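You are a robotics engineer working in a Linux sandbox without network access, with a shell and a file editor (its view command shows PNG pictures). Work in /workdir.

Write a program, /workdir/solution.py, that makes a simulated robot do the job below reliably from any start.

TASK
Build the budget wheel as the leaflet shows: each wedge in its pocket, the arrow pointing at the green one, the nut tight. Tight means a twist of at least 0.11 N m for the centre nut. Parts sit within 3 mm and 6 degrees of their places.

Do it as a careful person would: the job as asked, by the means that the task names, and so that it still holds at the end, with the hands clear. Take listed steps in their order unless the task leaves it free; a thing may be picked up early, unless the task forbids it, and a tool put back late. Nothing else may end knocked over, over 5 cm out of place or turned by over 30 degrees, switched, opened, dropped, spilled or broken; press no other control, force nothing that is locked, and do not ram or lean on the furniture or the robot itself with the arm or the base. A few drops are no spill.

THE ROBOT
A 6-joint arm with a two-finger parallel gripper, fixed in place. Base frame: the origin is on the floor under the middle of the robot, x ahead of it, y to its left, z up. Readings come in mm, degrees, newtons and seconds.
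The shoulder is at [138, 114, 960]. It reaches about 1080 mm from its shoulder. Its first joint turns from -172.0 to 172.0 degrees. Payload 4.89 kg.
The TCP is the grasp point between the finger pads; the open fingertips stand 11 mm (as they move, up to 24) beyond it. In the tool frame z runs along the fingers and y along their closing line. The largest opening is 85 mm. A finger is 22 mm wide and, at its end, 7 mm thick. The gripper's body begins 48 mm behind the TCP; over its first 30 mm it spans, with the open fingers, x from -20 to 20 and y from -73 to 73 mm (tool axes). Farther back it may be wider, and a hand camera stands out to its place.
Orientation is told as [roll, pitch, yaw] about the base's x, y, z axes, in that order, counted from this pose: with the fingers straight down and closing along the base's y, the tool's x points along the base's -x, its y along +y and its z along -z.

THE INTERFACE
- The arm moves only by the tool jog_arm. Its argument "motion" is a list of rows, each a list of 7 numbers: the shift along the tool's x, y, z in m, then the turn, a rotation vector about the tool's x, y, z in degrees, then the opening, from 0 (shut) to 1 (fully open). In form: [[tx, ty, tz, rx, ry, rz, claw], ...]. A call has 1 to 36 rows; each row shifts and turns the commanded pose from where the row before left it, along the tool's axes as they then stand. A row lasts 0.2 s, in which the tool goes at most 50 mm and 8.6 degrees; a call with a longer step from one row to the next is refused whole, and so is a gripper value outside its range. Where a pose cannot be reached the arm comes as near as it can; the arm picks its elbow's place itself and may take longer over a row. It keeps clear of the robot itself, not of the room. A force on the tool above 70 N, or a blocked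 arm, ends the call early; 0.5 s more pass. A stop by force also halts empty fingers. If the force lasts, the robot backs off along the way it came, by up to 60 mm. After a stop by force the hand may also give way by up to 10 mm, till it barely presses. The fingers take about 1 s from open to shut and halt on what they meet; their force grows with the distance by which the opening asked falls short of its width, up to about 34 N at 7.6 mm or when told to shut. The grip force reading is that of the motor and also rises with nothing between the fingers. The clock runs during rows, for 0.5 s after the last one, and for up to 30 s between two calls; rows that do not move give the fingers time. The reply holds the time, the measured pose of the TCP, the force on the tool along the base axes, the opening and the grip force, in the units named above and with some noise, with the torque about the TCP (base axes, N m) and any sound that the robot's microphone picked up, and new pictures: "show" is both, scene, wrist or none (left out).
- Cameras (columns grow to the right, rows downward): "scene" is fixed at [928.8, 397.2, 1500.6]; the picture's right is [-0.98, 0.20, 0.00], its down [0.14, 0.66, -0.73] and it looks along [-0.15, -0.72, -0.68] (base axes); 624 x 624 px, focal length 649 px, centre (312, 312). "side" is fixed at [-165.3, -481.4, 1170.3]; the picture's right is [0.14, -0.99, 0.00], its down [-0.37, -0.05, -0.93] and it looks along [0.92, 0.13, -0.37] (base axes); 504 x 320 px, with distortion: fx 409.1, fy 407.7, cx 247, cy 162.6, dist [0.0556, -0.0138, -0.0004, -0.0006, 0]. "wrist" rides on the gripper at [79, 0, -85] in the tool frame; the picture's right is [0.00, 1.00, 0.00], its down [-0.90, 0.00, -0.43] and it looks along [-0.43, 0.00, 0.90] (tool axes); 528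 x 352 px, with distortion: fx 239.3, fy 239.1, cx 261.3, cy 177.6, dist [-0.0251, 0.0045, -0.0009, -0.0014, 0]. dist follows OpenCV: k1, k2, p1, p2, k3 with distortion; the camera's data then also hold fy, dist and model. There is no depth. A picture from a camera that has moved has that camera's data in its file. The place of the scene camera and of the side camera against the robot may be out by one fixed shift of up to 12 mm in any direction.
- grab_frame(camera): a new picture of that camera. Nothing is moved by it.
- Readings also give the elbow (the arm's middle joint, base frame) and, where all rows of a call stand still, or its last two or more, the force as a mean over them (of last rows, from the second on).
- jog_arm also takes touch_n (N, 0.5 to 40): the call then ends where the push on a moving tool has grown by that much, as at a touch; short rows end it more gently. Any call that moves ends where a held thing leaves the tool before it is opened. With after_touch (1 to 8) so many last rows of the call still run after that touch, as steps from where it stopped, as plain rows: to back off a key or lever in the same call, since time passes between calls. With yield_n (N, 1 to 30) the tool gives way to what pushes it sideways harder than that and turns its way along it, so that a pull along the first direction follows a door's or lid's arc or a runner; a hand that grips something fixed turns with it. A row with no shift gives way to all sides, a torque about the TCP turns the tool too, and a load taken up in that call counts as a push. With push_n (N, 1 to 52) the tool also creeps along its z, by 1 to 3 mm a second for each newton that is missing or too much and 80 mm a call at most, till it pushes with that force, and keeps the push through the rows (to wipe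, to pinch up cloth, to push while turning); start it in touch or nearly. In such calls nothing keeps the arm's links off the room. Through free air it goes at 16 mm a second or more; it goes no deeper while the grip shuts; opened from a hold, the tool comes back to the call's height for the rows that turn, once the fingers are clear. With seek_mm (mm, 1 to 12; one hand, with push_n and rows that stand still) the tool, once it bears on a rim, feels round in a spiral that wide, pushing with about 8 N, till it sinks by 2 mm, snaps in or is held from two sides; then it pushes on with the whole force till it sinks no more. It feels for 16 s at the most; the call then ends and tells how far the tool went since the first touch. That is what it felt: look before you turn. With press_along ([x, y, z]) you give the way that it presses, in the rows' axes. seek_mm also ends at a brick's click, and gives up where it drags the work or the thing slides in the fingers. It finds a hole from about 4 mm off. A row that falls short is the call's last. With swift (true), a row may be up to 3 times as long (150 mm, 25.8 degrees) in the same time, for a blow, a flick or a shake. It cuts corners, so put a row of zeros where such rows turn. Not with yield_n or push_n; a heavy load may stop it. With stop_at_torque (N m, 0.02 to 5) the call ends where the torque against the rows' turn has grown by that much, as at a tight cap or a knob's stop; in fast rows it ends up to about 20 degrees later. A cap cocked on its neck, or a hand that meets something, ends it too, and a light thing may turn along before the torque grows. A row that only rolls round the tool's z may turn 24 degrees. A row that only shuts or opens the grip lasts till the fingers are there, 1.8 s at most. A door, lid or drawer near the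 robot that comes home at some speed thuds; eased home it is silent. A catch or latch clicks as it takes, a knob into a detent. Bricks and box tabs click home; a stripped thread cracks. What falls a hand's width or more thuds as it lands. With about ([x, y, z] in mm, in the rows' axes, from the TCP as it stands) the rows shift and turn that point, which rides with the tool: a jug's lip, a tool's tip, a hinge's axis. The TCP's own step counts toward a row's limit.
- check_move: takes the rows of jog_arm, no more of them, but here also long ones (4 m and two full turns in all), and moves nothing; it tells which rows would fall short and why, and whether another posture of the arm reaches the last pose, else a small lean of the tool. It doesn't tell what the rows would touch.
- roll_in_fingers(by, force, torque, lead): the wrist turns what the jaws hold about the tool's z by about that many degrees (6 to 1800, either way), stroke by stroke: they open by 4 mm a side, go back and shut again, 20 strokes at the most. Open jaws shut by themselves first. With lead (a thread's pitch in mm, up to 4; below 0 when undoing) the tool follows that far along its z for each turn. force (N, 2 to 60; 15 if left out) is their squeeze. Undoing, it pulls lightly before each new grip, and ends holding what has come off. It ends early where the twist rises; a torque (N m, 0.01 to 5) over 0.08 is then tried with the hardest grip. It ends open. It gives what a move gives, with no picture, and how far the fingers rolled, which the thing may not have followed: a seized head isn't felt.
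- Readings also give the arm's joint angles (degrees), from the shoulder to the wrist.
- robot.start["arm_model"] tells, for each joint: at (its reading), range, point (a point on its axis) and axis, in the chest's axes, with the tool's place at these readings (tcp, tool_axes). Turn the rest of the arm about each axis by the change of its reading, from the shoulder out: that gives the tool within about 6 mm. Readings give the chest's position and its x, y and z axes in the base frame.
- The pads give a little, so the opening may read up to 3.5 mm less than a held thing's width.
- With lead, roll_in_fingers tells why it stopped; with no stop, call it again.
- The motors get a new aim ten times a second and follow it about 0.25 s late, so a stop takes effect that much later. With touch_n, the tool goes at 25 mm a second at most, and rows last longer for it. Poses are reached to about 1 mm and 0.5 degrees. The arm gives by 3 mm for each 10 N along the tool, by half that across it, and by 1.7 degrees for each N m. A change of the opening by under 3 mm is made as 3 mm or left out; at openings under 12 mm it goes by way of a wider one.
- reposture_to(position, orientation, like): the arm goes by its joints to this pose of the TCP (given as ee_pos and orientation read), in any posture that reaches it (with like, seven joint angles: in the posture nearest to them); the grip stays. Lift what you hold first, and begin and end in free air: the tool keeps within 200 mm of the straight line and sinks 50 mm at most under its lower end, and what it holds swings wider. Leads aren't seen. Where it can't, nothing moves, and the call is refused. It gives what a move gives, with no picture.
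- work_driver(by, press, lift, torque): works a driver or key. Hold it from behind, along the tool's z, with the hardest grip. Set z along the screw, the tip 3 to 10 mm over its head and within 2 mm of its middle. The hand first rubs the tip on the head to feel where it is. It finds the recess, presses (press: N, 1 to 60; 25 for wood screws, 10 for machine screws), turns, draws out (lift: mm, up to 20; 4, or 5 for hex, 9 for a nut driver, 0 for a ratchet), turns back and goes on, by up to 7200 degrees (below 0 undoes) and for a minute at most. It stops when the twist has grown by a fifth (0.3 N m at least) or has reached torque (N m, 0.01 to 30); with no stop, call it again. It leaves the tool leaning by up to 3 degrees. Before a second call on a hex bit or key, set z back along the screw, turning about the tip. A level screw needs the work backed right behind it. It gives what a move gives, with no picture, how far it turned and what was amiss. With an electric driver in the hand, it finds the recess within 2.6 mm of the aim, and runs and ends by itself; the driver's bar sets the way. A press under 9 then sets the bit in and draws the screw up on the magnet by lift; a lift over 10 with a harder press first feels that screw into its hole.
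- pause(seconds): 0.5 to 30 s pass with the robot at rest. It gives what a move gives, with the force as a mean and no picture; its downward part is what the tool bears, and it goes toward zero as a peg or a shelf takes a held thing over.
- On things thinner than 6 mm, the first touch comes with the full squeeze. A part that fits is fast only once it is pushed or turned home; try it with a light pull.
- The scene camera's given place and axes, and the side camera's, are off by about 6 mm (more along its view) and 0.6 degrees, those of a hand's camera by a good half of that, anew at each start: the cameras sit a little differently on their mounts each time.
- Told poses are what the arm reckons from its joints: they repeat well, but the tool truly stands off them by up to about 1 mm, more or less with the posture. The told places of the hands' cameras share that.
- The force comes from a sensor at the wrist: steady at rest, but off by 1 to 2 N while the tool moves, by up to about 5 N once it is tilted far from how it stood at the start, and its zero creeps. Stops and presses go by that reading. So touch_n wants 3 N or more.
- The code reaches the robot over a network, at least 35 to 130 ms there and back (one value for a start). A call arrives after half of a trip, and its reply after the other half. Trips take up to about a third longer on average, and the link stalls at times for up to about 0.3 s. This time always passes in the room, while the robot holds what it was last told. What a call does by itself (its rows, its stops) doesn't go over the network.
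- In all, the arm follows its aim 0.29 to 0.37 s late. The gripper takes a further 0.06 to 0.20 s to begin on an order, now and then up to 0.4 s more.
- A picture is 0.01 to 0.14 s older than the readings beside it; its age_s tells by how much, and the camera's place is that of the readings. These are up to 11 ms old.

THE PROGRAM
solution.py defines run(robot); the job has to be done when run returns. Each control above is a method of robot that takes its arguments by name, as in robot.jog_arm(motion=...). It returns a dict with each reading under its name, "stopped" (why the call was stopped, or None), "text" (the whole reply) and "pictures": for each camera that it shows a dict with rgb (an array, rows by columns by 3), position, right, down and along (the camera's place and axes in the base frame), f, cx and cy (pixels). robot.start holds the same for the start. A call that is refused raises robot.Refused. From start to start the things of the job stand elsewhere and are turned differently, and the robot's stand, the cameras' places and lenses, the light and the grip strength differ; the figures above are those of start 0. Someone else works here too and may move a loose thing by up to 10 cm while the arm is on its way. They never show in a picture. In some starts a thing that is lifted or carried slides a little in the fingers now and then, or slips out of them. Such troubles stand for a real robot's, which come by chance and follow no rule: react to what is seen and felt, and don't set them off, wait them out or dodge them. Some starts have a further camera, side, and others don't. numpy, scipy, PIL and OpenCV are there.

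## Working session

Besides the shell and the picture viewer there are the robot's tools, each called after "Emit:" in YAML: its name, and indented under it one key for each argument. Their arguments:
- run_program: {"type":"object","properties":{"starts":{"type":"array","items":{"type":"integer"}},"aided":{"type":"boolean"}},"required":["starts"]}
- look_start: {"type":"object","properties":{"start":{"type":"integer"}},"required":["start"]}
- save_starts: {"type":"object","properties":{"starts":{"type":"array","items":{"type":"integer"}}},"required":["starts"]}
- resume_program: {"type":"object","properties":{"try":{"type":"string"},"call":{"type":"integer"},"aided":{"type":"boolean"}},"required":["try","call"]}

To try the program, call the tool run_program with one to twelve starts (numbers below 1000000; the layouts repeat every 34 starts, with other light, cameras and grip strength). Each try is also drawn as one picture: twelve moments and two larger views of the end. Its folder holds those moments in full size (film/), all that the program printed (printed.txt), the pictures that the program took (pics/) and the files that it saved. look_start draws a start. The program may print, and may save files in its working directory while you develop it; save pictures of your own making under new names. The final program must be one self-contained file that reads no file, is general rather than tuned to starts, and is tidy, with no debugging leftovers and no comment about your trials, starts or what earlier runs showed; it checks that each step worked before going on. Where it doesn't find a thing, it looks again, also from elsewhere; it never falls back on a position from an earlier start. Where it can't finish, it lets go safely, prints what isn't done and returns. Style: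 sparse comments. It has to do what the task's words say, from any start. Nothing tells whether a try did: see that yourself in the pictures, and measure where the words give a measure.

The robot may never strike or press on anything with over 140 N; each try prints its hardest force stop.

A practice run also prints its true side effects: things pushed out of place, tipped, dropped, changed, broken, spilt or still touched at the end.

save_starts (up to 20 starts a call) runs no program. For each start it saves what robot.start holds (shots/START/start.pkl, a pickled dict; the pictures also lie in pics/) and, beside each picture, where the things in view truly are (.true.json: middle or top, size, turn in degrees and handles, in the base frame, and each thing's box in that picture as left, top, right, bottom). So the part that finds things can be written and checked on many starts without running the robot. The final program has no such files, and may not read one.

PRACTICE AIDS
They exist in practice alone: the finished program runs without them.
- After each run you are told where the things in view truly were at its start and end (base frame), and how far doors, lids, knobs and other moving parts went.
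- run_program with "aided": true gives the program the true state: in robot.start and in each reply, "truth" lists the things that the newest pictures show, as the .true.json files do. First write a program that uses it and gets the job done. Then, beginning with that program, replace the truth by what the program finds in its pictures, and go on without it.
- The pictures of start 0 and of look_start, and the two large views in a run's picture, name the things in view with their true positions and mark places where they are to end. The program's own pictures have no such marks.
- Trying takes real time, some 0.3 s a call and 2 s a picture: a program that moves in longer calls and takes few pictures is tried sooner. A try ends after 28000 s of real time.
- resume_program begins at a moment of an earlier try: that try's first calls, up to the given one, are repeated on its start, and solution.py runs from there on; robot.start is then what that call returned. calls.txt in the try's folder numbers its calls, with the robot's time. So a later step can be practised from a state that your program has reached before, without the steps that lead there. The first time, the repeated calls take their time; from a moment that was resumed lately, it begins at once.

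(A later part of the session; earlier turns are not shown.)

Emit:
run_program:
  starts: [249333,107942,335366,963896,342049,286759,287482,424309,451419,702775,857194,243166]

```text
start 249333: the program ran to its end; ended at 725 s after 296 calls; force stops 0; side effects: none; picture: runs/029_start249333/film.png
truly, at the start (base frame, mm): round budget board middle [552.0, -317.0, 772.0], turned -135.0 degrees; blue wedge middle [555.0, -620.0, 757.0], turned 45.0 degrees; orange wedge middle [736.0, -194.0, 757.0], turned 42.0 degrees; purple wedge middle [374.0, -370.0, 757.0], turned 160.0 degrees; green wedge middle [384.0, -570.0, 757.0], turned 86.0 degrees; red wedge middle [747.0, -10.0, 757.0], turned 78.0 degrees; teal wedge middle [585.0, -502.0, 757.0], turned -140.0 degrees; yellow wedge middle [619.0, -114.0, 757.0], turned -175.0 degrees; pink wedge middle [235.0, -479.0, 757.0], turned 54.0 degrees; hub disc middle [897.0, -35.0, 745.0], turned 152.0 degrees; pointer arrow middle [465.0, -463.0, 745.0], turned 35.0 degrees; centre nut middle [706.0, -491.0, 748.0], turned -26.0 degrees
truly, at the end (base frame, mm): round budget board middle [552.0, -316.0, 772.0], turned -135.0 degrees; blue wedge middle [583.0, -270.0, 775.0], turned 56.0 degrees; orange wedge middle [512.0, -277.0, 775.0], turned 135.0 degrees; purple wedge middle [496.0, -318.0, 775.0], turned -178.0 degrees; green wedge middle [513.0, -356.0, 775.0], turned -135.0 degrees; red wedge middle [554.0, -372.0, 775.0], turned -88.0 degrees; teal wedge middle [586.0, -361.0, 775.0], turned -52.0 degrees; yellow wedge middle [603.0, -340.0, 775.0], turned -25.0 degrees; pink wedge middle [608.0, -319.0, 775.0], turned -3.0 degrees; hub disc middle [552.0, -316.0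, 777.0], turned 116.0 degrees; pointer arrow middle [542.0, -327.0, 787.0], turned -135.0 degrees; centre nut middle [552.0, -316.0, 800.0], turned -36.0 degrees; wheel leaflet middle [969.0, -207.0, 873.0], turned -136.0 degrees
truly, parts that move: third window handle turns from 0 (shut) to 90 (open) degrees: 0 at the start, 0 to 0 on the way, 0 at the end
The wheel is built and its nut is tight.

start 107942: the program ran to its end; ended at 790 s after 322 calls; force stops 0; side effects: none; picture: runs/029_start107942/film.png
truly, at the start (base frame, mm): round budget board middle [672.0, -391.0, 772.0], turned -137.0 degrees; blue wedge middle [532.0, -767.0, 757.0], turned 57.0 degrees; orange wedge middle [814.0, -231.0, 757.0], turned 91.0 degrees; purple wedge middle [500.0, -294.0, 757.0], turned 28.0 degrees; green wedge middle [428.0, -554.0, 757.0], turned -33.0 degrees; red wedge middle [799.0, -23.0, 757.0], turned -3.0 degrees; teal wedge middle [585.0, -584.0, 757.0], turned 72.0 degrees; yellow wedge middle [697.0, -160.0, 757.0], turned 52.0 degrees; pink wedge middle [356.0, -652.0, 757.0], turned 114.0 degrees; hub disc middle [942.0, -60.0, 745.0], turned 7.0 degrees; pointer arrow middle [511.0, -469.0, 745.0], turned -144.0 degrees; centre nut middle [675.0, -596.0, 748.0], turned 145.0 degrees
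truly, at the end (base frame, mm): round budget board middle [672.0, -391.0, 772.0], turned -136.0 degrees; blue wedge middle [705.0, -345.0, 775.0], turned 54.0 degrees; orange wedge middle [633.0, -350.0, 775.0], turned 134.0 degrees; purple wedge middle [616.0, -391.0, 775.0], turned -180.0 degrees; green wedge middle [631.0, -430.0, 775.0], turned -136.0 degrees; red wedge middle [672.0, -447.0, 775.0], turned -90.0 degrees; teal wedge middle [705.0, -436.0, 775.0], turned -53.0 degrees; yellow wedge middle [723.0, -416.0, 775.0], turned -27.0 degrees; pink wedge middle [728.0, -396.0, 775.0], turned -5.0 degrees; hub disc middle [672.0, -391.0, 777.0], turned -22.0 degrees; pointer arrow middle [662.0, -400.0, 787.0], turned -136.0 degrees; centre nut middle [672.0, -391.0, 800.0], turned 144.0 degrees; wheel leaflet middle [1035.0, -278.0, 873.0], turned -135.0 degrees
truly, parts that move: third window handle turns from 0 (shut) to 90 (open) degrees: 0 at the start, 0 to 0 on the way, 0 at the end
The wheel is built and its nut is tight.

start 335366: the program ran to its end; ended at 781 s after 305 calls; force stops 0; side effects: none; picture: runs/029_start335366/film.png
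truly, at the start (base frame, mm): round budget board middle [707.0, -283.0, 772.0], turned -135.0 degrees; blue wedge middle [671.0, -573.0, 757.0], turned -15.0 degrees; orange wedge middle [787.0, -115.0, 757.0], turned 55.0 degrees; purple wedge middle [501.0, -305.0, 757.0], turned -132.0 degrees; green wedge middle [473.0, -441.0, 757.0], turned -103.0 degrees; red wedge middle [857.0, 87.0, 757.0], turned -74.0 degrees; teal wedge middle [599.0, -466.0, 757.0], turned -141.0 degrees; yellow wedge middle [796.0, 9.0, 757.0], turned 117.0 degrees; pink wedge middle [356.0, -470.0, 757.0], turned 111.0 degrees; hub disc middle [941.0, -55.0, 745.0], turned -7.0 degrees; pointer arrow middle [559.0, -374.0, 745.0], turned -171.0 degrees; centre nut middle [825.0, -380.0, 748.0], turned 109.0 degrees
truly, at the end (base frame, mm): round budget board middle [707.0, -282.0, 772.0], turned -135.0 degrees; blue wedge middle [739.0, -235.0, 775.0], turned 56.0 degrees; orange wedge middle [666.0, -242.0, 775.0], turned 136.0 degrees; purple wedge middle [651.0, -284.0, 775.0], turned -177.0 degrees; green wedge middle [667.0, -322.0, 775.0], turned -135.0 degrees; red wedge middle [709.0, -338.0, 775.0], turned -88.0 degrees; teal wedge middle [742.0, -326.0, 775.0], turned -52.0 degrees; yellow wedge middle [758.0, -306.0, 775.0], turned -25.0 degrees; pink wedge middle [763.0, -285.0, 775.0], turned -3.0 degrees; hub disc middle [707.0, -282.0, 777.0], turned -31.0 degrees; pointer arrow middle [697.0, -292.0, 787.0], turned -134.0 degrees; centre nut middle [707.0, -282.0, 800.0], turned 100.0 degrees; wheel leaflet middle [1070.0, -172.0, 873.0], turned -135.0 degrees
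truly, parts that move: third window handle turns from 0 (shut) to 90 (open) degrees: 0 at the start, 0 to 0 on the way, 0 at the end
The wheel is built and its nut is tight.

start 963896: the program ran to its end; ended at 881 s after 345 calls; force stops 0; side effects: none; picture: runs/029_start963896/film.png
truly, at the start (base frame, mm): round budget board middle [505.0, -401.0, 772.0], turned -138.0 degrees; blue wedge middle [465.0, -722.0, 757.0], turned 107.0 degrees; orange wedge middle [683.0, -257.0, 757.0], turned 45.0 degrees; purple wedge middle [294.0, -431.0, 757.0], turned 167.0 degrees; green wedge middle [307.0, -619.0, 757.0], turned -80.0 degrees; red wedge middle [696.0, -108.0, 757.0], turned 22.0 degrees; teal wedge middle [432.0, -568.0, 757.0], turned -146.0 degrees; yellow wedge middle [565.0, -191.0, 757.0], turned -4.0 degrees; pink wedge middle [234.0, -517.0, 757.0], turned 86.0 degrees; hub disc middle [777.0, -34.0, 745.0], turned -35.0 degrees; pointer arrow middle [364.0, -516.0, 745.0], turned 72.0 degrees; centre nut middle [610.0, -556.0, 748.0], turned -20.0 degrees
truly, at the end (base frame, mm): round budget board middle [505.0, -400.0, 772.0], turned -138.0 degrees; blue wedge middle [539.0, -356.0, 775.0], turned 53.0 degrees; orange wedge middle [468.0, -358.0, 775.0], turned 132.0 degrees; purple wedge middle [449.0, -398.0, 775.0], turned 179.0 degrees; green wedge middle [463.0, -437.0, 775.0], turned -138.0 degrees; red wedge middle [504.0, -457.0, 775.0], turned -91.0 degrees; teal wedge middle [538.0, -447.0, 775.0], turned -56.0 degrees; yellow wedge middle [556.0, -427.0, 775.0], turned -28.0 degrees; pink wedge middle [562.0, -406.0, 775.0], turned -7.0 degrees; hub disc middle [506.0, -400.0, 777.0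], turned -80.0 degrees; pointer arrow middle [495.0, -410.0, 787.0], turned -137.0 degrees; centre nut middle [505.0, -400.0, 800.0], turned -17.0 degrees; wheel leaflet middle [894.0, -276.0, 873.0], turned -136.0 degrees
truly, parts that move: third window handle turns from 0 (shut) to 90 (open) degrees: 0 at the start, 0 to 0 on the way, 0 at the end
teal: it slipped out of the fingers
The wheel is built and its nut is tight.

start 342049: the program ran to its end; ended at 727 s after 294 calls; force stops 0; side effects: none; picture: runs/029_start342049/film.png
truly, at the start (base frame, mm): round budget board middle [573.0, -322.0, 772.0], turned 134.0 degrees; blue wedge middle [549.0, -617.0, 757.0], turned -151.0 degrees; orange wedge middle [741.0, -200.0, 757.0], turned 46.0 degrees; purple wedge middle [337.0, -414.0, 757.0], turned -171.0 degrees; green wedge middle [374.0, -552.0, 757.0], turned 138.0 degrees; red wedge middle [832.0, 12.0, 757.0], turned -34.0 degrees; teal wedge middle [605.0, -504.0, 757.0], turned -142.0 degrees; yellow wedge middle [689.0, -121.0, 757.0], turned -122.0 degrees; pink wedge middle [250.0, -471.0, 757.0], turned 171.0 degrees; hub disc middle [686.0, -7.0, 745.0], turned -156.0 degrees; pointer arrow middle [470.0, -489.0, 745.0], turned 151.0 degrees; centre nut middle [702.0, -419.0, 748.0], turned -127.0 degrees; wheel leaflet middle [964.0, -207.0, 873.0], turned -135.0 degrees
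truly, at the end (base frame, mm): round budget board middle [572.0, -321.0, 772.0], turned 134.0 degrees; blue wedge middle [618.0, -354.0, 775.0], turned -35.0 degrees; orange wedge middle [613.0, -282.0, 775.0], turned 44.0 degrees; purple wedge middle [571.0, -265.0, 775.0], turned 91.0 degrees; green wedge middle [534.0, -281.0, 775.0], turned 134.0 degrees; red wedge middle [516.0, -322.0, 775.0], turned -179.0 degrees; teal wedge middle [527.0, -355.0, 775.0], turned -143.0 degrees; yellow wedge middle [548.0, -372.0, 775.0], turned -116.0 degrees; pink wedge middle [568.0, -378.0, 775.0], turned -94.0 degrees; hub disc middle [573.0, -321.0, 777.0], turned 172.0 degrees; pointer arrow middle [563.0, -312.0, 787.0], turned 134.0 degrees; centre nut middle [572.0, -321.0, 800.0], turned -141.0 degrees; wheel leaflet middle [964.0, -207.0, 873.0], turned -135.0 degrees
truly, parts that move: third window handle turns from 0 (shut) to 90 (open) degrees: 0 at the start, 0 to 0 on the way, 0 at the end
The wheel is built and its nut is tight.

start 286759: the program ran to its end; ended at 785 s after 300 calls; force stops 0; side effects: none; picture: runs/029_start286759/film.png
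truly, at the start (base frame, mm): round budget board middle [648.0, -306.0, 772.0], turned -139.0 degrees; blue wedge middle [494.0, -653.0, 757.0], turned -156.0 degrees; orange wedge middle [782.0, -156.0, 757.0], turned 150.0 degrees; purple wedge middle [415.0, -309.0, 757.0], turned -140.0 degrees; green wedge middle [386.0, -464.0, 757.0], turned 126.0 degrees; red wedge middle [832.0, 16.0, 757.0], turned -133.0 degrees; teal wedge middle [525.0, -491.0, 757.0], turned 37.0 degrees; yellow wedge middle [694.0, -81.0, 757.0], turned 130.0 degrees; pink wedge middle [300.0, -404.0, 757.0], turned 132.0 degrees; hub disc middle [889.0, 98.0, 745.0], turned -44.0 degrees; pointer arrow middle [461.0, -379.0, 745.0], turned 53.0 degrees; centre nut middle [594.0, -532.0, 748.0], turned 6.0 degrees
truly, at the end (base frame, mm): round budget board middle [647.0, -305.0, 772.0], turned -141.0 degrees; blue wedge middle [683.0, -262.0, 775.0], turned 50.0 degrees; orange wedge middle [611.0, -262.0, 775.0], turned 129.0 degrees; purple wedge middle [591.0, -301.0, 775.0], turned 176.0 degrees; green wedge middle [604.0, -341.0, 775.0], turned -141.0 degrees; red wedge middle [643.0, -361.0, 775.0], turned -94.0 degrees; teal wedge middle [677.0, -352.0, 775.0], turned -58.0 degrees; yellow wedge middle [696.0, -333.0, 775.0], turned -31.0 degrees; pink wedge middle [703.0, -314.0, 775.0], turned -9.0 degrees; hub disc middle [647.0, -305.0, 777.0], turned -85.0 degrees; pointer arrow middle [636.0, -314.0, 787.0], turned -141.0 degrees; centre nut middle [647.0, -305.0, 800.0], turned 15.0 degrees; wheel leaflet middle [1000.0, -172.0, 873.0], turned -135.0 degrees
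The wheel is built and its nut is tight.

start 287482: the program ran to its end; ended at 854 s after 428 calls; force stops 0; side effects: none; picture: runs/029_start287482/film.png
truly, at the start (base frame, mm): round budget board middle [566.0, -353.0, 772.0], turned -135.0 degrees; blue wedge middle [446.0, -711.0, 757.0], turned -142.0 degrees; orange wedge middle [780.0, -133.0, 757.0], turned -9.0 degrees; purple wedge middle [342.0, -399.0, 757.0], turned -57.0 degrees; green wedge middle [350.0, -618.0, 757.0], turned -135.0 degrees; red wedge middle [709.0, -38.0, 757.0], turned 45.0 degrees; teal wedge middle [472.0, -563.0, 757.0], turned -55.0 degrees; yellow wedge middle [619.0, -171.0, 757.0], turned 79.0 degrees; pink wedge middle [266.0, -528.0, 757.0], turned -86.0 degrees; hub disc middle [891.0, -13.0, 745.0], turned -29.0 degrees; pointer arrow middle [436.0, -448.0, 745.0], turned -158.0 degrees; centre nut middle [567.0, -604.0, 748.0], turned -110.0 degrees
truly, at the end (base frame, mm): round budget board middle [566.0, -353.0, 772.0], turned -135.0 degrees; blue wedge middle [597.0, -307.0, 775.0], turned 56.0 degrees; orange wedge middle [526.0, -314.0, 775.0], turned 135.0 degrees; purple wedge middle [510.0, -355.0, 775.0], turned -178.0 degrees; green wedge middle [525.0, -393.0, 775.0], turned -135.0 degrees; red wedge middle [568.0, -410.0, 775.0], turned -88.0 degrees; teal wedge middle [600.0, -398.0, 775.0], turned -52.0 degrees; yellow wedge middle [617.0, -377.0, 775.0], turned -25.0 degrees; pink wedge middle [622.0, -357.0, 775.0], turned -4.0 degrees; hub disc middle [566.0, -353.0, 777.0], turned -65.0 degrees; pointer arrow middle [556.0, -364.0, 787.0], turned -135.0 degrees; centre nut middle [466.0, -454.0,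 748.0], turned -18.0 degrees
truly, parts that move: third window handle turns from 0 (shut) to 90 (open) degrees: 0 at the start, 0 to 0 on the way, 0 at the end
nut: it is not where it was gripped
nut: it is not where it was gripped
nut: it is not where it was gripped
nut: it is not where it was gripped
nut: it is not where it was gripped
nut: it is not where it was gripped
nut: it is not where it was gripped
Stopped: nut could not be fitted
Not fitted: nut

start 424309: the program ran to its end; ended at 873 s after 359 calls; force stops 0; side effects: none; picture: runs/029_start424309/film.png
truly, at the start (base frame, mm): round budget board middle [663.0, -256.0, 772.0], turned -145.0 degrees; blue wedge middle [596.0, -664.0, 757.0], turned -141.0 degrees; orange wedge middle [827.0, -135.0, 757.0], turned 37.0 degrees; purple wedge middle [494.0, -382.0, 757.0], turned -139.0 degrees; green wedge middle [410.0, -549.0, 757.0], turned 110.0 degrees; red wedge middle [888.0, -27.0, 757.0], turned 64.0 degrees; teal wedge middle [728.0, -426.0, 757.0], turned 44.0 degrees; yellow wedge middle [758.0, -59.0, 757.0], turned 53.0 degrees; pink wedge middle [385.0, -433.0, 757.0], turned 35.0 degrees; hub disc middle [831.0, 51.0, 745.0], turned 56.0 degrees; pointer arrow middle [530.0, -518.0, 745.0], turned 18.0 degrees; centre nut middle [808.0, -475.0, 748.0], turned -57.0 degrees
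truly, at the end (base frame, mm): round budget board middle [663.0, -255.0, 772.0], turned -145.0 degrees; blue wedge middle [702.0, -215.0, 775.0], turned 46.0 degrees; orange wedge middle [631.0, -209.0, 775.0], turned 125.0 degrees; purple wedge middle [607.0, -247.0, 775.0], turned 172.0 degrees; green wedge middle [618.0, -288.0, 775.0], turned -145.0 degrees; red wedge middle [655.0, -311.0, 775.0], turned -98.0 degrees; teal wedge middle [690.0, -305.0, 775.0], turned -62.0 degrees; yellow wedge middle [710.0, -288.0, 775.0], turned -35.0 degrees; pink wedge middle [717.0, -268.0, 775.0], turned -13.0 degrees; hub disc middle [663.0, -255.0, 777.0], turned 31.0 degrees; pointer arrow middle [652.0, -263.0, 787.0], turned -145.0 degrees; centre nut middle [663.0, -255.0, 800.0], turned -55.0 degrees; wheel leaflet middle [1070.0, -172.0, 873.0], turned -135.0 degrees
arrow: it slipped out of the fingers
The wheel is built and its nut is tight.

start 451419: the program ran to its end; ended at 835 s after 336 calls; force stops 0; side effects: none; picture: runs/029_start451419/film.png
truly, at the start (base frame, mm): round budget board middle [670.0, -334.0, 772.0], turned 39.0 degrees; blue wedge middle [602.0, -668.0, 757.0], turned -65.0 degrees; orange wedge middle [846.0, -172.0, 757.0], turned 47.0 degrees; purple wedge middle [434.0, -410.0, 757.0], turned -137.0 degrees; green wedge middle [456.0, -564.0, 757.0], turned -133.0 degrees; red wedge middle [776.0, -34.0, 757.0], turned 46.0 degrees; teal wedge middle [560.0, -499.0, 757.0], turned -133.0 degrees; yellow wedge middle [716.0, -120.0, 757.0], turned -69.0 degrees; pink wedge middle [373.0, -505.0, 757.0], turned -128.0 degrees; hub disc middle [907.0, -59.0, 745.0], turned -157.0 degrees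; pointer arrow middle [522.0, -454.0, 745.0], turned 48.0 degrees; centre nut middle [688.0, -563.0, 748.0], turned -48.0 degrees
truly, at the end (base frame, mm): round budget board middle [670.0, -334.0, 772.0], turned 39.0 degrees; blue wedge middle [633.0, -376.0, 775.0], turned -131.0 degrees; orange wedge middle [705.0, -377.0, 775.0], turned -51.0 degrees; purple wedge middle [726.0, -338.0, 775.0], turned -5.0 degrees; green wedge middle [714.0, -299.0, 775.0], turned 39.0 degrees; red wedge middle [674.0, -277.0, 775.0], turned 86.0 degrees; teal wedge middle [640.0, -285.0, 775.0], turned 121.0 degrees; yellow wedge middle [622.0, -304.0, 775.0], turned 148.0 degrees; pink wedge middle [614.0, -323.0, 775.0], turned 170.0 degrees; hub disc middle [670.0, -334.0, 777.0], turned -169.0 degrees; pointer arrow middle [681.0, -325.0, 787.0], turned 38.0 degrees; centre nut middle [670.0, -334.0, 800.0], turned -45.0 degrees; wheel leaflet middle [1035.0, -208.0, 873.0], turned -135.0 degrees
truly, parts that move: third window handle turns from 0 (shut) to 90 (open) degrees: 0 at the start, 0 to 0 on the way, 0 at the end
hub: it slipped out of the fingers
The wheel is built and its nut is tight.

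start 702775: the program ran to its end; ended at 819 s after 337 calls; force stops 0; side effects: none; picture: runs/029_start702775/film.png
truly, at the start (base frame, mm): round budget board middle [667.0, -257.0, 772.0], turned -137.0 degrees; blue wedge middle [562.0, -598.0, 757.0], turned 63.0 degrees; orange wedge middle [783.0, -98.0, 757.0], turned -106.0 degrees; purple wedge middle [429.0, -294.0, 757.0], turned 40.0 degrees; green wedge middle [463.0, -487.0, 757.0], turned -28.0 degrees; red wedge middle [875.0, 110.0, 757.0], turned -79.0 degrees; teal wedge middle [625.0, -467.0, 757.0], turned 149.0 degrees; yellow wedge middle [723.0, -19.0, 757.0], turned -142.0 degrees; pink wedge middle [335.0, -398.0, 757.0], turned 161.0 degrees; hub disc middle [916.0, -26.0, 745.0], turned 67.0 degrees; pointer arrow middle [524.0, -382.0, 745.0], turned -146.0 degrees; centre nut middle [802.0, -355.0, 748.0], turned -60.0 degrees
truly, at the end (base frame, mm): round budget board middle [667.0, -256.0, 772.0], turned -137.0 degrees; blue wedge middle [700.0, -211.0, 775.0], turned 54.0 degrees; orange wedge middle [628.0, -215.0, 775.0], turned 133.0 degrees; purple wedge middle [610.0, -257.0, 775.0], turned -180.0 degrees; green wedge middle [626.0, -295.0, 775.0], turned -137.0 degrees; red wedge middle [666.0, -312.0, 775.0], turned -90.0 degrees; teal wedge middle [700.0, -302.0, 775.0], turned -54.0 degrees; yellow wedge middle [717.0, -282.0, 775.0], turned -27.0 degrees; pink wedge middle [723.0, -261.0, 775.0], turned -5.0 degrees; hub disc middle [667.0, -257.0, 777.0], turned 40.0 degrees; pointer arrow middle [656.0, -266.0, 787.0], turned -136.0 degrees; centre nut middle [667.0, -256.0, 800.0], turned -107.0 degrees; wheel leaflet middle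 [1035.0, -137.0, 873.0], turned -135.0 degrees
truly, parts that move: third window handle turns from 0 (shut) to 90 (open) degrees: 0 at the start, 0 to 0 on the way, 0 at the end
hub: it slipped out of the fingers
hub: it slipped out of the fingers
The wheel is built and its nut is tight.

start 857194: the program ran to its end; ended at 818 s after 344 calls; force stops 0; side effects: none; picture: runs/029_start857194/film.png
truly, at the start (base frame, mm): round budget board middle [579.0, -378.0, 772.0], turned -136.0 degrees; blue wedge middle [485.0, -724.0, 757.0], turned -134.0 degrees; orange wedge middle [777.0, -181.0, 757.0], turned -50.0 degrees; purple wedge middle [391.0, -435.0, 757.0], turned 180.0 degrees; green wedge middle [396.0, -611.0, 757.0], turned -139.0 degrees; red wedge middle [711.0, -82.0, 757.0], turned 11.0 degrees; teal wedge middle [530.0, -598.0, 757.0], turned 84.0 degrees; yellow wedge middle [717.0, -246.0, 757.0], turned -37.0 degrees; pink wedge middle [300.0, -520.0, 757.0], turned -79.0 degrees; hub disc middle [916.0, -32.0, 745.0], turned 51.0 degrees; pointer arrow middle [472.0, -543.0, 745.0], turned -145.0 degrees; centre nut middle [626.0, -618.0, 748.0], turned 81.0 degrees
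truly, at the end (base frame, mm): round budget board middle [579.0, -377.0, 772.0], turned -136.0 degrees; blue wedge middle [611.0, -331.0, 775.0], turned 55.0 degrees; orange wedge middle [539.0, -337.0, 775.0], turned 134.0 degrees; purple wedge middle [522.0, -378.0, 775.0], turned -178.0 degrees; green wedge middle [539.0, -416.0, 775.0], turned -136.0 degrees; red wedge middle [580.0, -433.0, 775.0], turned -89.0 degrees; teal wedge middle [613.0, -422.0, 775.0], turned -53.0 degrees; yellow wedge middle [629.0, -402.0, 775.0], turned -26.0 degrees; pink wedge middle [634.0, -381.0, 775.0], turned -4.0 degrees; hub disc middle [579.0, -377.0, 777.0], turned 33.0 degrees; pointer arrow middle [569.0, -387.0, 787.0], turned -136.0 degrees; centre nut middle [579.0, -377.0, 800.0], turned 83.0 degrees; wheel leaflet middle [957.0, -279.0, 873.0], turned -137.0 degrees
truly, parts that move: third window handle turns from 0 (shut) to 90 (open) degrees: 0 at the start, 0 to 0 on the way, 0 at the end
hub: it slipped out of the fingers
The wheel is built and its nut is tight.

start 243166: the program ran to its end; ended at 739 s after 316 calls; force stops 0; side effects: none; picture: runs/029_start243166/film.png
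truly, at the start (base frame, mm): round budget board middle [676.0, -305.0, 772.0], turned -35.0 degrees; blue wedge middle [610.0, -672.0, 757.0], turned -41.0 degrees; orange wedge middle [860.0, -221.0, 757.0], turned 45.0 degrees; purple wedge middle [479.0, -391.0, 757.0], turned -148.0 degrees; green wedge middle [476.0, -588.0, 757.0], turned -160.0 degrees; red wedge middle [872.0, -12.0, 757.0], turned 120.0 degrees; teal wedge middle [705.0, -546.0, 757.0], turned -112.0 degrees; yellow wedge middle [772.0, -114.0, 757.0], turned 63.0 degrees; pink wedge middle [423.0, -504.0, 757.0], turned -122.0 degrees; hub disc middle [954.0, -124.0, 745.0], turned 118.0 degrees; pointer arrow middle [537.0, -475.0, 745.0], turned 22.0 degrees; centre nut middle [833.0, -414.0, 748.0], turned 74.0 degrees
truly, at the end (base frame, mm): round budget board middle [676.0, -305.0, 772.0], turned -35.0 degrees; blue wedge middle [624.0, -281.0, 775.0], turned 156.0 degrees; orange wedge middle [644.0, -351.0, 775.0], turned -125.0 degrees; purple wedge middle [687.0, -360.0, 775.0], turned -78.0 degrees; green wedge middle [722.0, -338.0, 775.0], turned -35.0 degrees; red wedge middle [731.0, -294.0, 775.0], turned 12.0 degrees; teal wedge middle [714.0, -263.0, 775.0], turned 48.0 degrees; yellow wedge middle [690.0, -251.0, 775.0], turned 75.0 degrees; pink wedge middle [670.0, -249.0, 775.0], turned 96.0 degrees; hub disc middle [676.0, -305.0, 777.0], turned 100.0 degrees; pointer arrow middle [687.0, -312.0, 787.0], turned -35.0 degrees; centre nut middle [676.0, -305.0, 800.0], turned -56.0 degrees; wheel leaflet middle [1070.0, -243.0, 873.0], turned -135.0 degrees
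truly, parts that move: third window handle turns from 0 (shut) to 90 (open) degrees: 0 at the start, 0 to 0 on the way, 0 at the end
The wheel is built and its nut is tight.
```

```bash
cd /workdir && cp solution.py good_029.py && cp -r src src_029 && ls && wc -l src/* && cat runs/029_start287482/printed.txt && ls runs/029_start287482/pics | tail -40
```

```text
__pycache__
bcal.py
bench.py
brief.sh
bstudy.py
bsurvey.py
btop.py
clean.py
col.py
cp.py
ed.py
explore1.py
explore2.py
g1.py
g2.py
g3.py
g4.py
g5.py
geo.py
good_020.py
good_027.py
good_029.py
lab.py
last.sh
lint.py
mk.sh
mont.py
ov.py
par.pkl
pics
py
res.py
runs
sab.py
sab2.py
shots
solution.py
src
src_015
src_020
src_027
src_029
start0
t1.py
v
vis.py
  376 src/1_model.py
  328 src/2_vision.py
  115 src/3_arm.py
  523 src/4_job.py
   91 src/dev.py
 1433 total
nut: it is not where it was gripped
nut: it is not where it was gripped
nut: it is not where it was gripped
nut: it is not where it was gripped
nut: it is not where it was gripped
nut: it is not where it was gripped
nut: it is not where it was gripped
Stopped: nut could not be fitted
Not fitted: nut
393_wrist.json
393_wrist.png
399_wrist.json
399_wrist.png
407_wrist.json
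407_wrist.png
409_wrist.json
409_wrist.png
412_wrist.json
412_wrist.png
418_wrist.json
418_wrist.png
422_wrist.json
422_wrist.png
430_wrist.json
430_wrist.png
432_wrist.json
432_wrist.png
434_wrist.json
434_wrist.png
436_wrist.json
436_wrist.png
439_wrist.json
439_wrist.png
441_wrist.json
441_wrist.png
443_wrist.json
443_wrist.png
446_wrist.json
446_wrist.png
451_wrist.json
451_wrist.png
459_wrist.json
459_wrist.png
462_wrist.json
462_wrist.png
465_wrist.json
465_wrist.png
471_wrist.json
471_wrist.png
```

```bash
cd /workdir && cat src/4_job.py
```

```text
# ---------------------------------------------------------------- the job

class Builder:
    def __init__(self, robot):
        self.robot, self.arm = robot, Arm(robot)
        self.mount = pose()
        self.table = DESK_HEIGHT
        self.heights = DESK_HEIGHT + DEPTHS  # where the hand camera may see the table
        self.board = Board()
        self.places = {}  # last seen poses of the board and the loose parts
        self.fixtures = {}  # poses of the leaflet and the wall
        self.footprints = []  # points known to be on the table
        self.blocked = []  # hand poses where a grip met something
        self.held = None  # the held part's pose in the hand frame

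    def look(self, camera="wrist"):
        reply = {**self.arm.reply, **self.robot.grab_frame(camera=camera)}
        return View(reply, camera, self.mount if camera == "wrist" else pose())

    def above(self, frame, height, yaw=0.0, pitch=0.0, ahead=0.0):
        """A hand pose over a place, by default with the camera on the robot's side."""
        spot = pose(*frame[:2, 3], self.table + height, self.arm.heading(frame) + yaw)
        return self.arm.drawn_in(spot @ pose(ahead, pitch=pitch))

    def room(self, hands, opening):
        """The least distance between the hand and the fixtures."""
        return clearance(placed(hands, hand_points(opening)), bodies(self.fixtures))

    def travel(self, goal, part=None):
        """Goes to a pose over the parts, round the fixtures, with a part in hand or without."""
        arm = self.arm
        if part:
            lowest = placed(arm.hand @ self.held, part.solids[0].corners)[:, 2].min()
            arm.lift(max(0, self.table + CARRY - lowest))
        level = self.table + CARRY + 15
        up, over = (at_height(end, max(level, end[2, 3])) for end in (arm.hand, goal))
        routes = [[up, over, goal]]
        if self.fixtures:
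            leaflet = self.fixtures["leaflet"]
            for ahead in (0, 110):
                out, back = (pose(*-leaflet[:3, 0] * max(0, ahead + (inv(leaflet) @ end)[0, 3]))
                             @ end for end in (up, over))
                routes.append([up, out, back, over, goal])

        def merit(route):
            hands = arm.path(arm.hand, route)
            spare = [self.room(hand, arm.opening) for hand in hands]
            if part:
                spare += [clearance(points, bodies(self.fixtures))
                          for points in placed(hands @ self.held, part.solids[0].corners)]
            return -np.sum(np.minimum(np.subtract(spare, 25), 0) ** 2)

        arm.move(*max(routes, key=merit), step=28 if part else 35)

    # ------------------------------------------------------------ finding things

    def sight_board(self):
        """Finds the board and returns a view from high over it."""
        heading = self.arm.heading(self.arm.hand)
        self.arm.opening = 85
        sweep = [pose(yaw=heading + turn) @ pose(600) for turn in (10, -25, 45, -60)]
        for guess in [self.places.get("board"), "scene", *sweep]:
            if isinstance(guess, str):
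                guess = find_board(self.look(guess), self.board, [self.table], 0.25)
            if guess is None:
                continue
            self.travel(self.above(guess, 310, ahead=min(-40, 760 - gap(guess, pose()))))
            view = self.look()
            board = find_board(view, self.board, self.heights)
            if board is not None:
                self.places["board"] = levelled(board, self.table)
                self.measure_board([view])
                return view
        raise Trouble("the board was not found")

    def calibrate(self):
        """Measures the hand camera's mount and the table's height on the board."""
        for attempt in range(4):
            self.arm.lift(max(0, self.table + 310 - self.arm.hand[2, 3]))
            self.sight_board()
            pairs = []
            for station in STATIONS:
                self.travel(self.above(self.places["board"], *station) @ pose(yaw=8 * attempt))
                view = self.look()
                rough = find_board(view, self.board, self.heights)
                if rough is None:
                    continue
                frame, agreement = free_fit([view], self.board, rough, (9, 9, 12, 5, 1, 1))
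                if agreement > 0.7:
                    self.places["board"] = levelled(frame, self.table)
                    pairs.append(view.seek_edges(self.board, frame, 1.25))
            if len(pairs) >= len(STATIONS) - (attempt > 0):
                mount, board = solve_mount(pairs, self.places["board"])
                if min(pair.agreement(board) for pair in pairs) > 0.7:
                    self.mount, self.places["board"] = mount, board
                    self.table, self.heights = board[2, 3], [board[2, 3]]
                    return
        raise Trouble("the hand camera could not be calibrated")

    def survey(self, yaw, ahead):
        """Looks over the table from high up and notes where the loose parts lie."""
        board = self.places["board"]
        self.arm.opening = 85
        views = []
        for turn, more, pitch in SWEEP:
            spot = pose(yaw=turn) @ board
            outward = min(ahead + more, 800 - gap(spot, pose()))
            self.travel(self.above(spot, 320, 0, pitch, outward) @ pose(yaw=yaw))
            views.append(self.look())
        self.fixtures = self.fixtures or find_fixtures(views, board)
        for name in self.missing():
            frame = find_flat(views, PARTS[name], self.table, self.on_table(board, 650))
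            if frame is not None:
                self.places[name] = frame
        for solid, frame in self.obstacles():
            self.footprints += list(placed(frame, solid.corners)[:, :2])

    def missing(self):
        return [name for name in WEDGES + STACK if name not in self.board.parts]

    def on_table(self, near, within):
        """A test for spots where a loose part can lie."""
        def test(spot):
            return (clearance(lifted([spot], self.table + 1), bodies(self.fixtures)) > 5
                    and norm(spot - near[:2, 3]) < within)
        return test

    def locate(self, part, wary):
        """Measures a loose part at its last place, or else looks for it all over the table."""
        for lookout in [None, *LOOKOUTS]:
            if lookout:
                self.survey(*lookout)
            if part.name in self.places:
                agreement = 0 if wary else self.measure_flat(part)
                if agreement > 0.8 or self.study(part) or agreement > 0.6:
                    return
        raise Trouble("it was not found where it can be gripped")

    def measure_flat(self, part):
        """Measures a part that was last seen on the bare table; returns how well it fits."""
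        last = self.places[part.name]
        if last[2, 3] > self.table + 8 or tilt(last) > 20 or gap(last, self.places["board"]) < 110:
            return 0
        self.arm.opening = part.width + 30
        self.travel(pose(z=CARRY) @ last @ self.choose_grip(part))
        view = self.look()
        rough = find_flat([view], part, self.table, self.on_table(last, 170))
        if rough is None:
            return 0
        self.places[part.name], agreement = best_fit([view], part, rough, part.doubt())
        return agreement

    def study(self, part):
        """Measures a part from three sides, however it lies."""
        last, views = self.places[part.name], []
        self.arm.opening = 85
        for yaw in (-70, 0, 70):
            hands = [self.above(last, 140, ahead=ahead) @ pose(yaw=yaw) for ahead in (0, -50, -100)]
            self.travel(min(hands, key=lambda hand: self.strain(hand, 85, [])))
            views.append(self.look())
        search = views, part, self.table, self.on_table(last, 170), self.obstacles(part)
        frame = find_toppled(*search) if part.name in WEDGES else None
        if frame is None:
            frame = find_askew(*search)
        if frame is None:
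            return False
        board = self.places["board"]
        on_stud = part.thread and gap(frame, board) < 5 and frame[2, 3] < self.table + STUD - 2
        self.places[part.name] = at_height(board, frame[2, 3]) if on_stud else frame
        return True

    def confirm(self, part):
        """Refines a part's pose from close by; False if it is no longer there."""
        view, before = self.look(), self.places[part.name]
        frame, agreement = best_fit([view], part, before, part.doubt(), covers=self.obstacles(part))
        self.places[part.name] = frame
        return (agreement > part.least and gap(before, frame) < 6
                and likeness([view], part, frame, 2)[0] > 0.25)

    def measure_board(self, views, covers=()):
        frame = self.places["board"]
        starts = [*SHIFTS, *[(0, 0, 0, yaw, 0, 0) for yaw in (-3, 3, -6)]]
        for _ in range(2):
            frame, agreement = best_fit(views, self.board, levelled(frame, self.table),
                                        (3, 3, 0.6, 2, 0.08, 0.08), starts, covers=covers)
            if agreement > 0.6:
                self.places["board"] = frame
                return True
            frame = find_board(views[-1], self.board, self.heights)
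            if frame is None:
                break
        return False

    def measure_held(self, view, part):
        """Updates the held part's pose in the hand; False if that isn't well known."""
        expected = view.hand @ pose(y=-self.held[1, 3]) @ self.held
        pads = view.hand @ pose(z=6 - fingertips(part.width))
        firm, loose = part.doubt((1.5, 0.3, 0.4, 3, 0.3, 0.3)), part.doubt((3, 0.3, 5, 6, 8, 0.5))
        frame, agreement = best_fit([view], part, expected, firm, pivot=pads)
        slid = gap(frame, expected) > 1.5
        if slid or agreement < 0.85:
            other, more = free_fit([view], part, expected, loose, pads)
            if more > agreement + (-0.05 if slid else 0.1):
                frame, agreement, slid = other, more, norm((other - expected)[:3, 3]) > 2
        if agreement > part.least:
            self.held = inv(view.hand) @ frame
        return agreement > part.least and not (slid and part.round)

    # ------------------------------------------------------------ handling

    def obstacles(self, but=None):
        board = self.places["board"]
        things = {**self.places, **{name: board @ seat for name, seat in self.board.parts.items()}}
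        if but:
            things.pop(but.name, None)
        return bodies(things)

    def strain(self, hand, opening, obstacles):
        """A penalty for a hand pose that is hard to reach or close to other things."""
        points = placed(hand, hand_points(opening))
        way = pose(z=np.linspace(0, CARRY, 4)) @ hand
        return (100 * max(0, abs(self.arm.twist(hand)) - self.arm.twist_limit)
                + 300 * max(0, 10 - min(map(self.arm.slack, way)))
                + 100 * max(0, self.table - points[:, 2].min())
                + 2 * max(0, 22 - self.room(way, opening + 16)) ** 2
                + 4 * max(0, 5 - clearance(points, obstacles)) ** 2
                + 150 * sum(gap(hand, other) < 25 and norm((hand - other)[:3, :3]) < 0.6
                            for other in self.blocked))

    def grip_cost(self, part, frame, grip):
        """How awkward a grip is, at the part's place and over its seat; 100 is too awkward."""
        obstacles, opening, hand = self.obstacles(part), part.width + 14, frame @ grip
        cost = self.strain(hand, opening, obstacles) + 3 * (self.arm.twist(hand) / 90) ** 2
        if tilt(grip) > 1:
            cost += 100 + tilt(grip)
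        elif not part.round:
            cost += self.strain(self.places["board"] @ part.seat @ grip, opening, obstacles)
        if part.name in WEDGES:
            cost += ((abs(unpack(grip)[3]) - 85) / 25) ** 2
        return cost

    def choose_grip(self, part):
        """The hand's pose on the part. It leans only if there is no good upright grip."""
        cost = partial(self.grip_cost, part, self.places[part.name])
        grip = min(part.grips(0), key=cost)
        if cost(grip) > 100 and not self.seated(part, part.thread):
            grip = min(np.vstack([part.grips(pitch) for pitch in range(-32, 33, 8)]), key=cost)
        return grip

    def approach(self, part):
        """Brings the open hand just over the part and returns the grip to take."""
        for wary in (False, False, True):
            self.locate(part, wary)
            if tilt(self.places[part.name]) > 80:
                self.stand_up(part)
                continue
            grip = self.choose_grip(part)
            self.arm.opening = part.width + 14
            self.travel(pose(z=CARRY - HOVER) @ self.places[part.name] @ pose(z=HOVER) @ grip)
            if self.arm.lower(CARRY - HOVER, step=5, force=6):
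                self.blocked.append(self.arm.hand)
                raise Trouble("the hand met something")
            if self.confirm(part):
                return grip
        raise Trouble("it could not be made out from close by")

    def take(self, part, hand, up):
        """Comes down to a hand pose on a part and shuts the fingers."""
        arm = self.arm
        arm.settle(pose(*HOVER * up) @ hand, within=0.8)
        arm.lower((arm.hand - hand)[:3, 3] @ up, step=3, way=up)
        if (arm.hand - hand)[:3, 3] @ up > 3:
            self.blocked.append(arm.hand)
            arm.lift(HOVER)
            raise Trouble("the fingers met something")
        if not -5 < arm.set_opening(0) - part.width < 3:
            raise Trouble("the grip missed")
        self.held = inv(arm.hand) @ self.places[part.name]
        self.held[1, 3] = 0

    def stand_up(self, part):
        """Takes a wedge that lies on its side by the knob and lets it tip onto its underside."""
        frame = self.places[part.name]
        side = np.sign(frame[2, 1])
        knob = inv(tipped(part.name, 90 * side))
        knob[:3, 3] = 0, 0, 29
        hands = (frame @ knob @ pose(roll=side * np.array([24, 12, 0, 24]))
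                 @ pose(z=fingertips(part.width) - 4.5, yaw=side * np.array([90, 90, 90, -90])))
        opening = self.arm.opening = part.width + 14
        hand = min(hands, key=lambda hand: self.strain(hand, opening, self.obstacles(part)))
        self.travel(pose(z=CARRY) @ hand)
        self.take(part, hand, UP)
        # Its pose once it has tipped the rest of the way by itself.
        self.held = self.held @ inv(tipped(part.name, 26 * side)) @ tipped(part.name, 0 * side)
        self.set_down(part)

    def grasp_upright(self, part):
        """Grips a part from above, first moving it to a better place if the hand has to lean."""
        for _ in range(3):
            grip = self.approach(part)
            frame = self.places[part.name]
            self.take(part, frame @ grip, frame[:3, 2])
            if tilt(self.held) < 4 and tilt(frame) < 1:
                return
            self.set_down(part)
        raise Trouble("it could not be gripped from above")

    def free_spot(self, part, taken):
        """A clear place near by where the held part can be gripped upright."""
        arm = self.arm
        here = levelled(arm.hand @ self.held, self.table)
        reach = np.arange(-250, 251, 25)
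        turns = (0, -30, 30) if part.name == "arrow" else 0
        x, y, turn = grid(reach, reach, (0, -90, 90) if tilt(self.held) > 35 else turns)
        points = np.vstack([part.outline[::4, :3], part.middle]) * (1, 1, 0.5)
        top = Solid(lifted(np.array(self.footprints), -1e3, 1e4))
        obstacles = self.obstacles(part) + bodies(self.fixtures)

        def cost(spot):
            hand, body = spot @ inv(self.held), placed(spot, points)
            return (gap(spot, here) / 10 + max(0, top.heights(pose(), body).max())
                    + 1000 * sum(gap(spot, other) < 70 for other in taken)
                    + 3 * max(0, 30 - arm.slack(pose(z=CARRY + 40) @ spot))
                    + self.strain(hand, part.width + 9, obstacles)
                    + max(0, arm.slack(hand) - 450) * tilt(hand) / 100
                    + 2 * max(0, 40 - self.room(self.above(spot, 60), 85))
                    + max(0, 22 - clearance(body, obstacles)) ** 2)

        def handy(spot):
            return any(self.grip_cost(part, spot, grip) < 50 for grip in part.grips(0))

        spots = sorted(pose(x, y) @ here @ pose(yaw=turn), key=cost)
        return next(filter(handy, spots[:20]), spots[0])

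    def set_down(self, part):
        """Lays the held part on the table, to be gripped anew."""
        taken = []
        for _ in range(3):
            taken.append(self.free_spot(part, taken))
            self.travel(pose(z=CARRY) @ taken[-1] @ inv(self.held), part)
            self.arm.lower(CARRY + 3, step=3)
            if (self.arm.hand @ self.held)[2, 3] < self.table + 6:
                break
        self.release(part)

    def release(self, part):
        if self.held is not None:
            self.places[part.name], self.held = self.arm.hand @ self.held, None
        self.arm.set_opening(max(part.width, self.arm.reply["grip_width"]) + 9)
        self.arm.lift(45 if self.arm.hand[2, 3] < self.table + 130 else 0)

    def let_go(self, part):
        """Gets the hand empty and clear after a step that did not work."""
        if self.held is not None and self.arm.set_opening(0) > 5:
            self.set_down(part)
        else:
            self.release(part)

    # ------------------------------------------------------------ building

    def aim(self, part, height, nudge=(0, 0)):
        """The hand's pose that holds the part over its seat, this high above the table."""
        board = self.places["board"]
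        seat = board @ at_height(part.seat, height) @ pose(*nudge)
        hand = seat @ inv(self.held)
        if part.round:
            hand = seat @ pose(yaw=-self.arm.twist(hand)) @ inv(self.held)
        return hand

    def line_up(self, part):
        """Measures the held part and the board; tells whether the seat is right below."""
        view = self.look()
        if not self.measure_held(view, part):
            raise Trouble("it is not where it was gripped")
        if not self.measure_board([view], bodies({part.name: view.hand @ self.held})):
            raise Trouble("the board has gone")
        return gap(self.aim(part, 0), view.hand) < 10

    def rise(self, part):
        """How far the held part stands above its seat."""
        return (inv(self.places["board"] @ part.seat) @ self.arm.hand @ self.held)[2, 3]

    def seated(self, part, spare=0.0):
        """Whether the part was last seen in its place, or at most this much above it."""
        seat = self.places["board"] @ part.seat
        x, y, z, yaw, *lean = unpack(inv(seat) @ self.places[part.name])
        return (norm([x, y, z - np.clip(z, 0, spare)]) < 2.5 and norm(lean) < 5
                and (part.round or abs(yaw) < 5))

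    def carry(self, part):
        """Brings the held part over its seat, just above where its close fit begins."""
        arm = self.arm
        for _ in range(4):
            self.travel(self.aim(part, CARRY + 2), part)
            if self.line_up(part):
                arm.settle(self.aim(part, CARRY), within=0.8)
                arm.lower(arm.hand[2, 3] - self.aim(part, part.entry + 3)[2, 3], step=4)
                if self.line_up(part):
                    return
        raise Trouble("the board keeps moving")

    def insert(self, part):
        arm = self.arm
        self.carry(part)
        for nudge in NUDGES:
            arm.settle(self.aim(part, part.entry + 3, nudge), 0.3, 10 if part.round else 50)
            for _ in range(2):  # the first touch may be a mere brush against the edge
                arm.lower(self.rise(part) + 2)
                if self.rise(part) < part.thread + 2:
                    return
            arm.move(self.aim(part, part.entry + 4), step=5)
            if not self.line_up(part):
                self.carry(part)
        raise Trouble("it would not go in")

    def screw(self, part):
        """Runs the nut down the stud until it has borne the full twist twice in a row."""
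        arm = self.arm
        start, height, rolled, stops = arm.hand, min(self.rise(part), part.thread), 0, 0
        self.places[part.name], self.held = arm.hand @ self.held, None
        for _ in range(16):
            more, stiff = arm.roll(25 if stops else 360)
            rolled, stops = rolled + more, stops + 1 if stiff else 0
            sunk = THREAD * rolled / 360
            arm.settle(pose(z=-sunk) @ start, within=0.5)
            if stops > 1 and more < 6:
                if sunk > height - 2:
                    return
                arm.roll(-rolled - 90)
                raise Trouble("it jammed on the thread")
            if sunk > height + 2 and not stiff:
                break
        raise Trouble("it did not get tight")

    def turn_aside(self, by):
        """Turns the hand on the spot, to the side with more room."""
        arm = self.arm

        def merit(hand):
            return min(25, self.room(hand, arm.opening)) - abs(arm.twist(hand)) / 30

        turns = [turn for turn in (-by, by) if abs(arm.twist(arm.hand) + turn) < arm.twist_limit]
        arm.move(max(arm.hand @ pose(yaw=turns), key=merit))

    def check_seat(self, part):
        """Looks whether the part lies in its place, and notes it as built if so."""
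        self.arm.set_opening(80)
        views = [self.look()]
        self.turn_aside(60)
        views.append(self.look())
        if not self.measure_board(views, bodies({part.name: self.places["board"] @ part.seat})):
            raise Trouble("the board has gone")
        self.places[part.name], agreement = fit(
            views, part, self.places["board"] @ part.seat, part.doubt((2, 2, 0.4, 3, 0.3, 0.3)),
            windows=(2.5, 1.5, 1.25), covers=self.obstacles(part))
        if agreement < 0.55 or not self.seated(part):
            if not (self.study(part) and self.seated(part)):
                raise Trouble("it does not lie in its place")
        self.board.parts[part.name] = inv(self.places["board"]) @ self.places.pop(part.name)

    def fit_part(self, part):
        for attempt in range(7):
            try:
                if attempt > 0:
                    self.let_go(part)
                    self.sight_board()
                if attempt in (3, 5):
                    self.survey(*LOOKOUTS[0])
                self.grasp_upright(part)
                if not self.seated(part, part.thread):
                    self.insert(part)
                if part.thread:
                    self.screw(part)
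                self.release(part)
                self.check_seat(part)
                return
            except (Trouble, self.robot.Refused) as trouble:
                print(f"{part.name}: {trouble}")
        self.let_go(part)
        raise Trouble(f"{part.name} could not be fitted")

    def empty_pockets(self):
        """Looks over the whole wheel for wedges that are no longer in it."""
        view = self.sight_board()
        faces = {name: placed(self.places["board"] @ PARTS[name].seat,
                              (PARTS[name].outline[:, :3] + PARTS[name].middle) / 2)
                 for name in WEDGES}
        return [name for name in WEDGES if np.mean(view.sample(name, faces[name]) == 0) > 0.75]

    def fit_wedges(self):
        names = WEDGES
        for _ in range(3):
            for name in names:
                self.fit_part(PARTS[name])
            names = self.empty_pockets()
            if not names:
                return
            for name in names:
                self.places[name] = self.places["board"] @ self.board.parts.pop(name)
        raise Trouble("the wedges do not stay in their pockets")

    def build(self):
        self.calibrate()
        for lookout in LOOKOUTS:
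            self.survey(*lookout)
            if self.fixtures and all(name in self.places for name in PARTS):
                break
        self.fit_wedges()
        for name in STACK:
            self.fit_part(PARTS[name])
        self.travel(self.above(self.places["board"], 220))


def run(robot):
    builder = Builder(robot)
    try:
        builder.build()
    except (Trouble, robot.Refused) as trouble:
        print("Stopped:", trouble)
    if builder.missing():
        print("Not fitted:", ", ".join(builder.missing()))
    else:
        print("The wheel is built and its nut is tight.")
```

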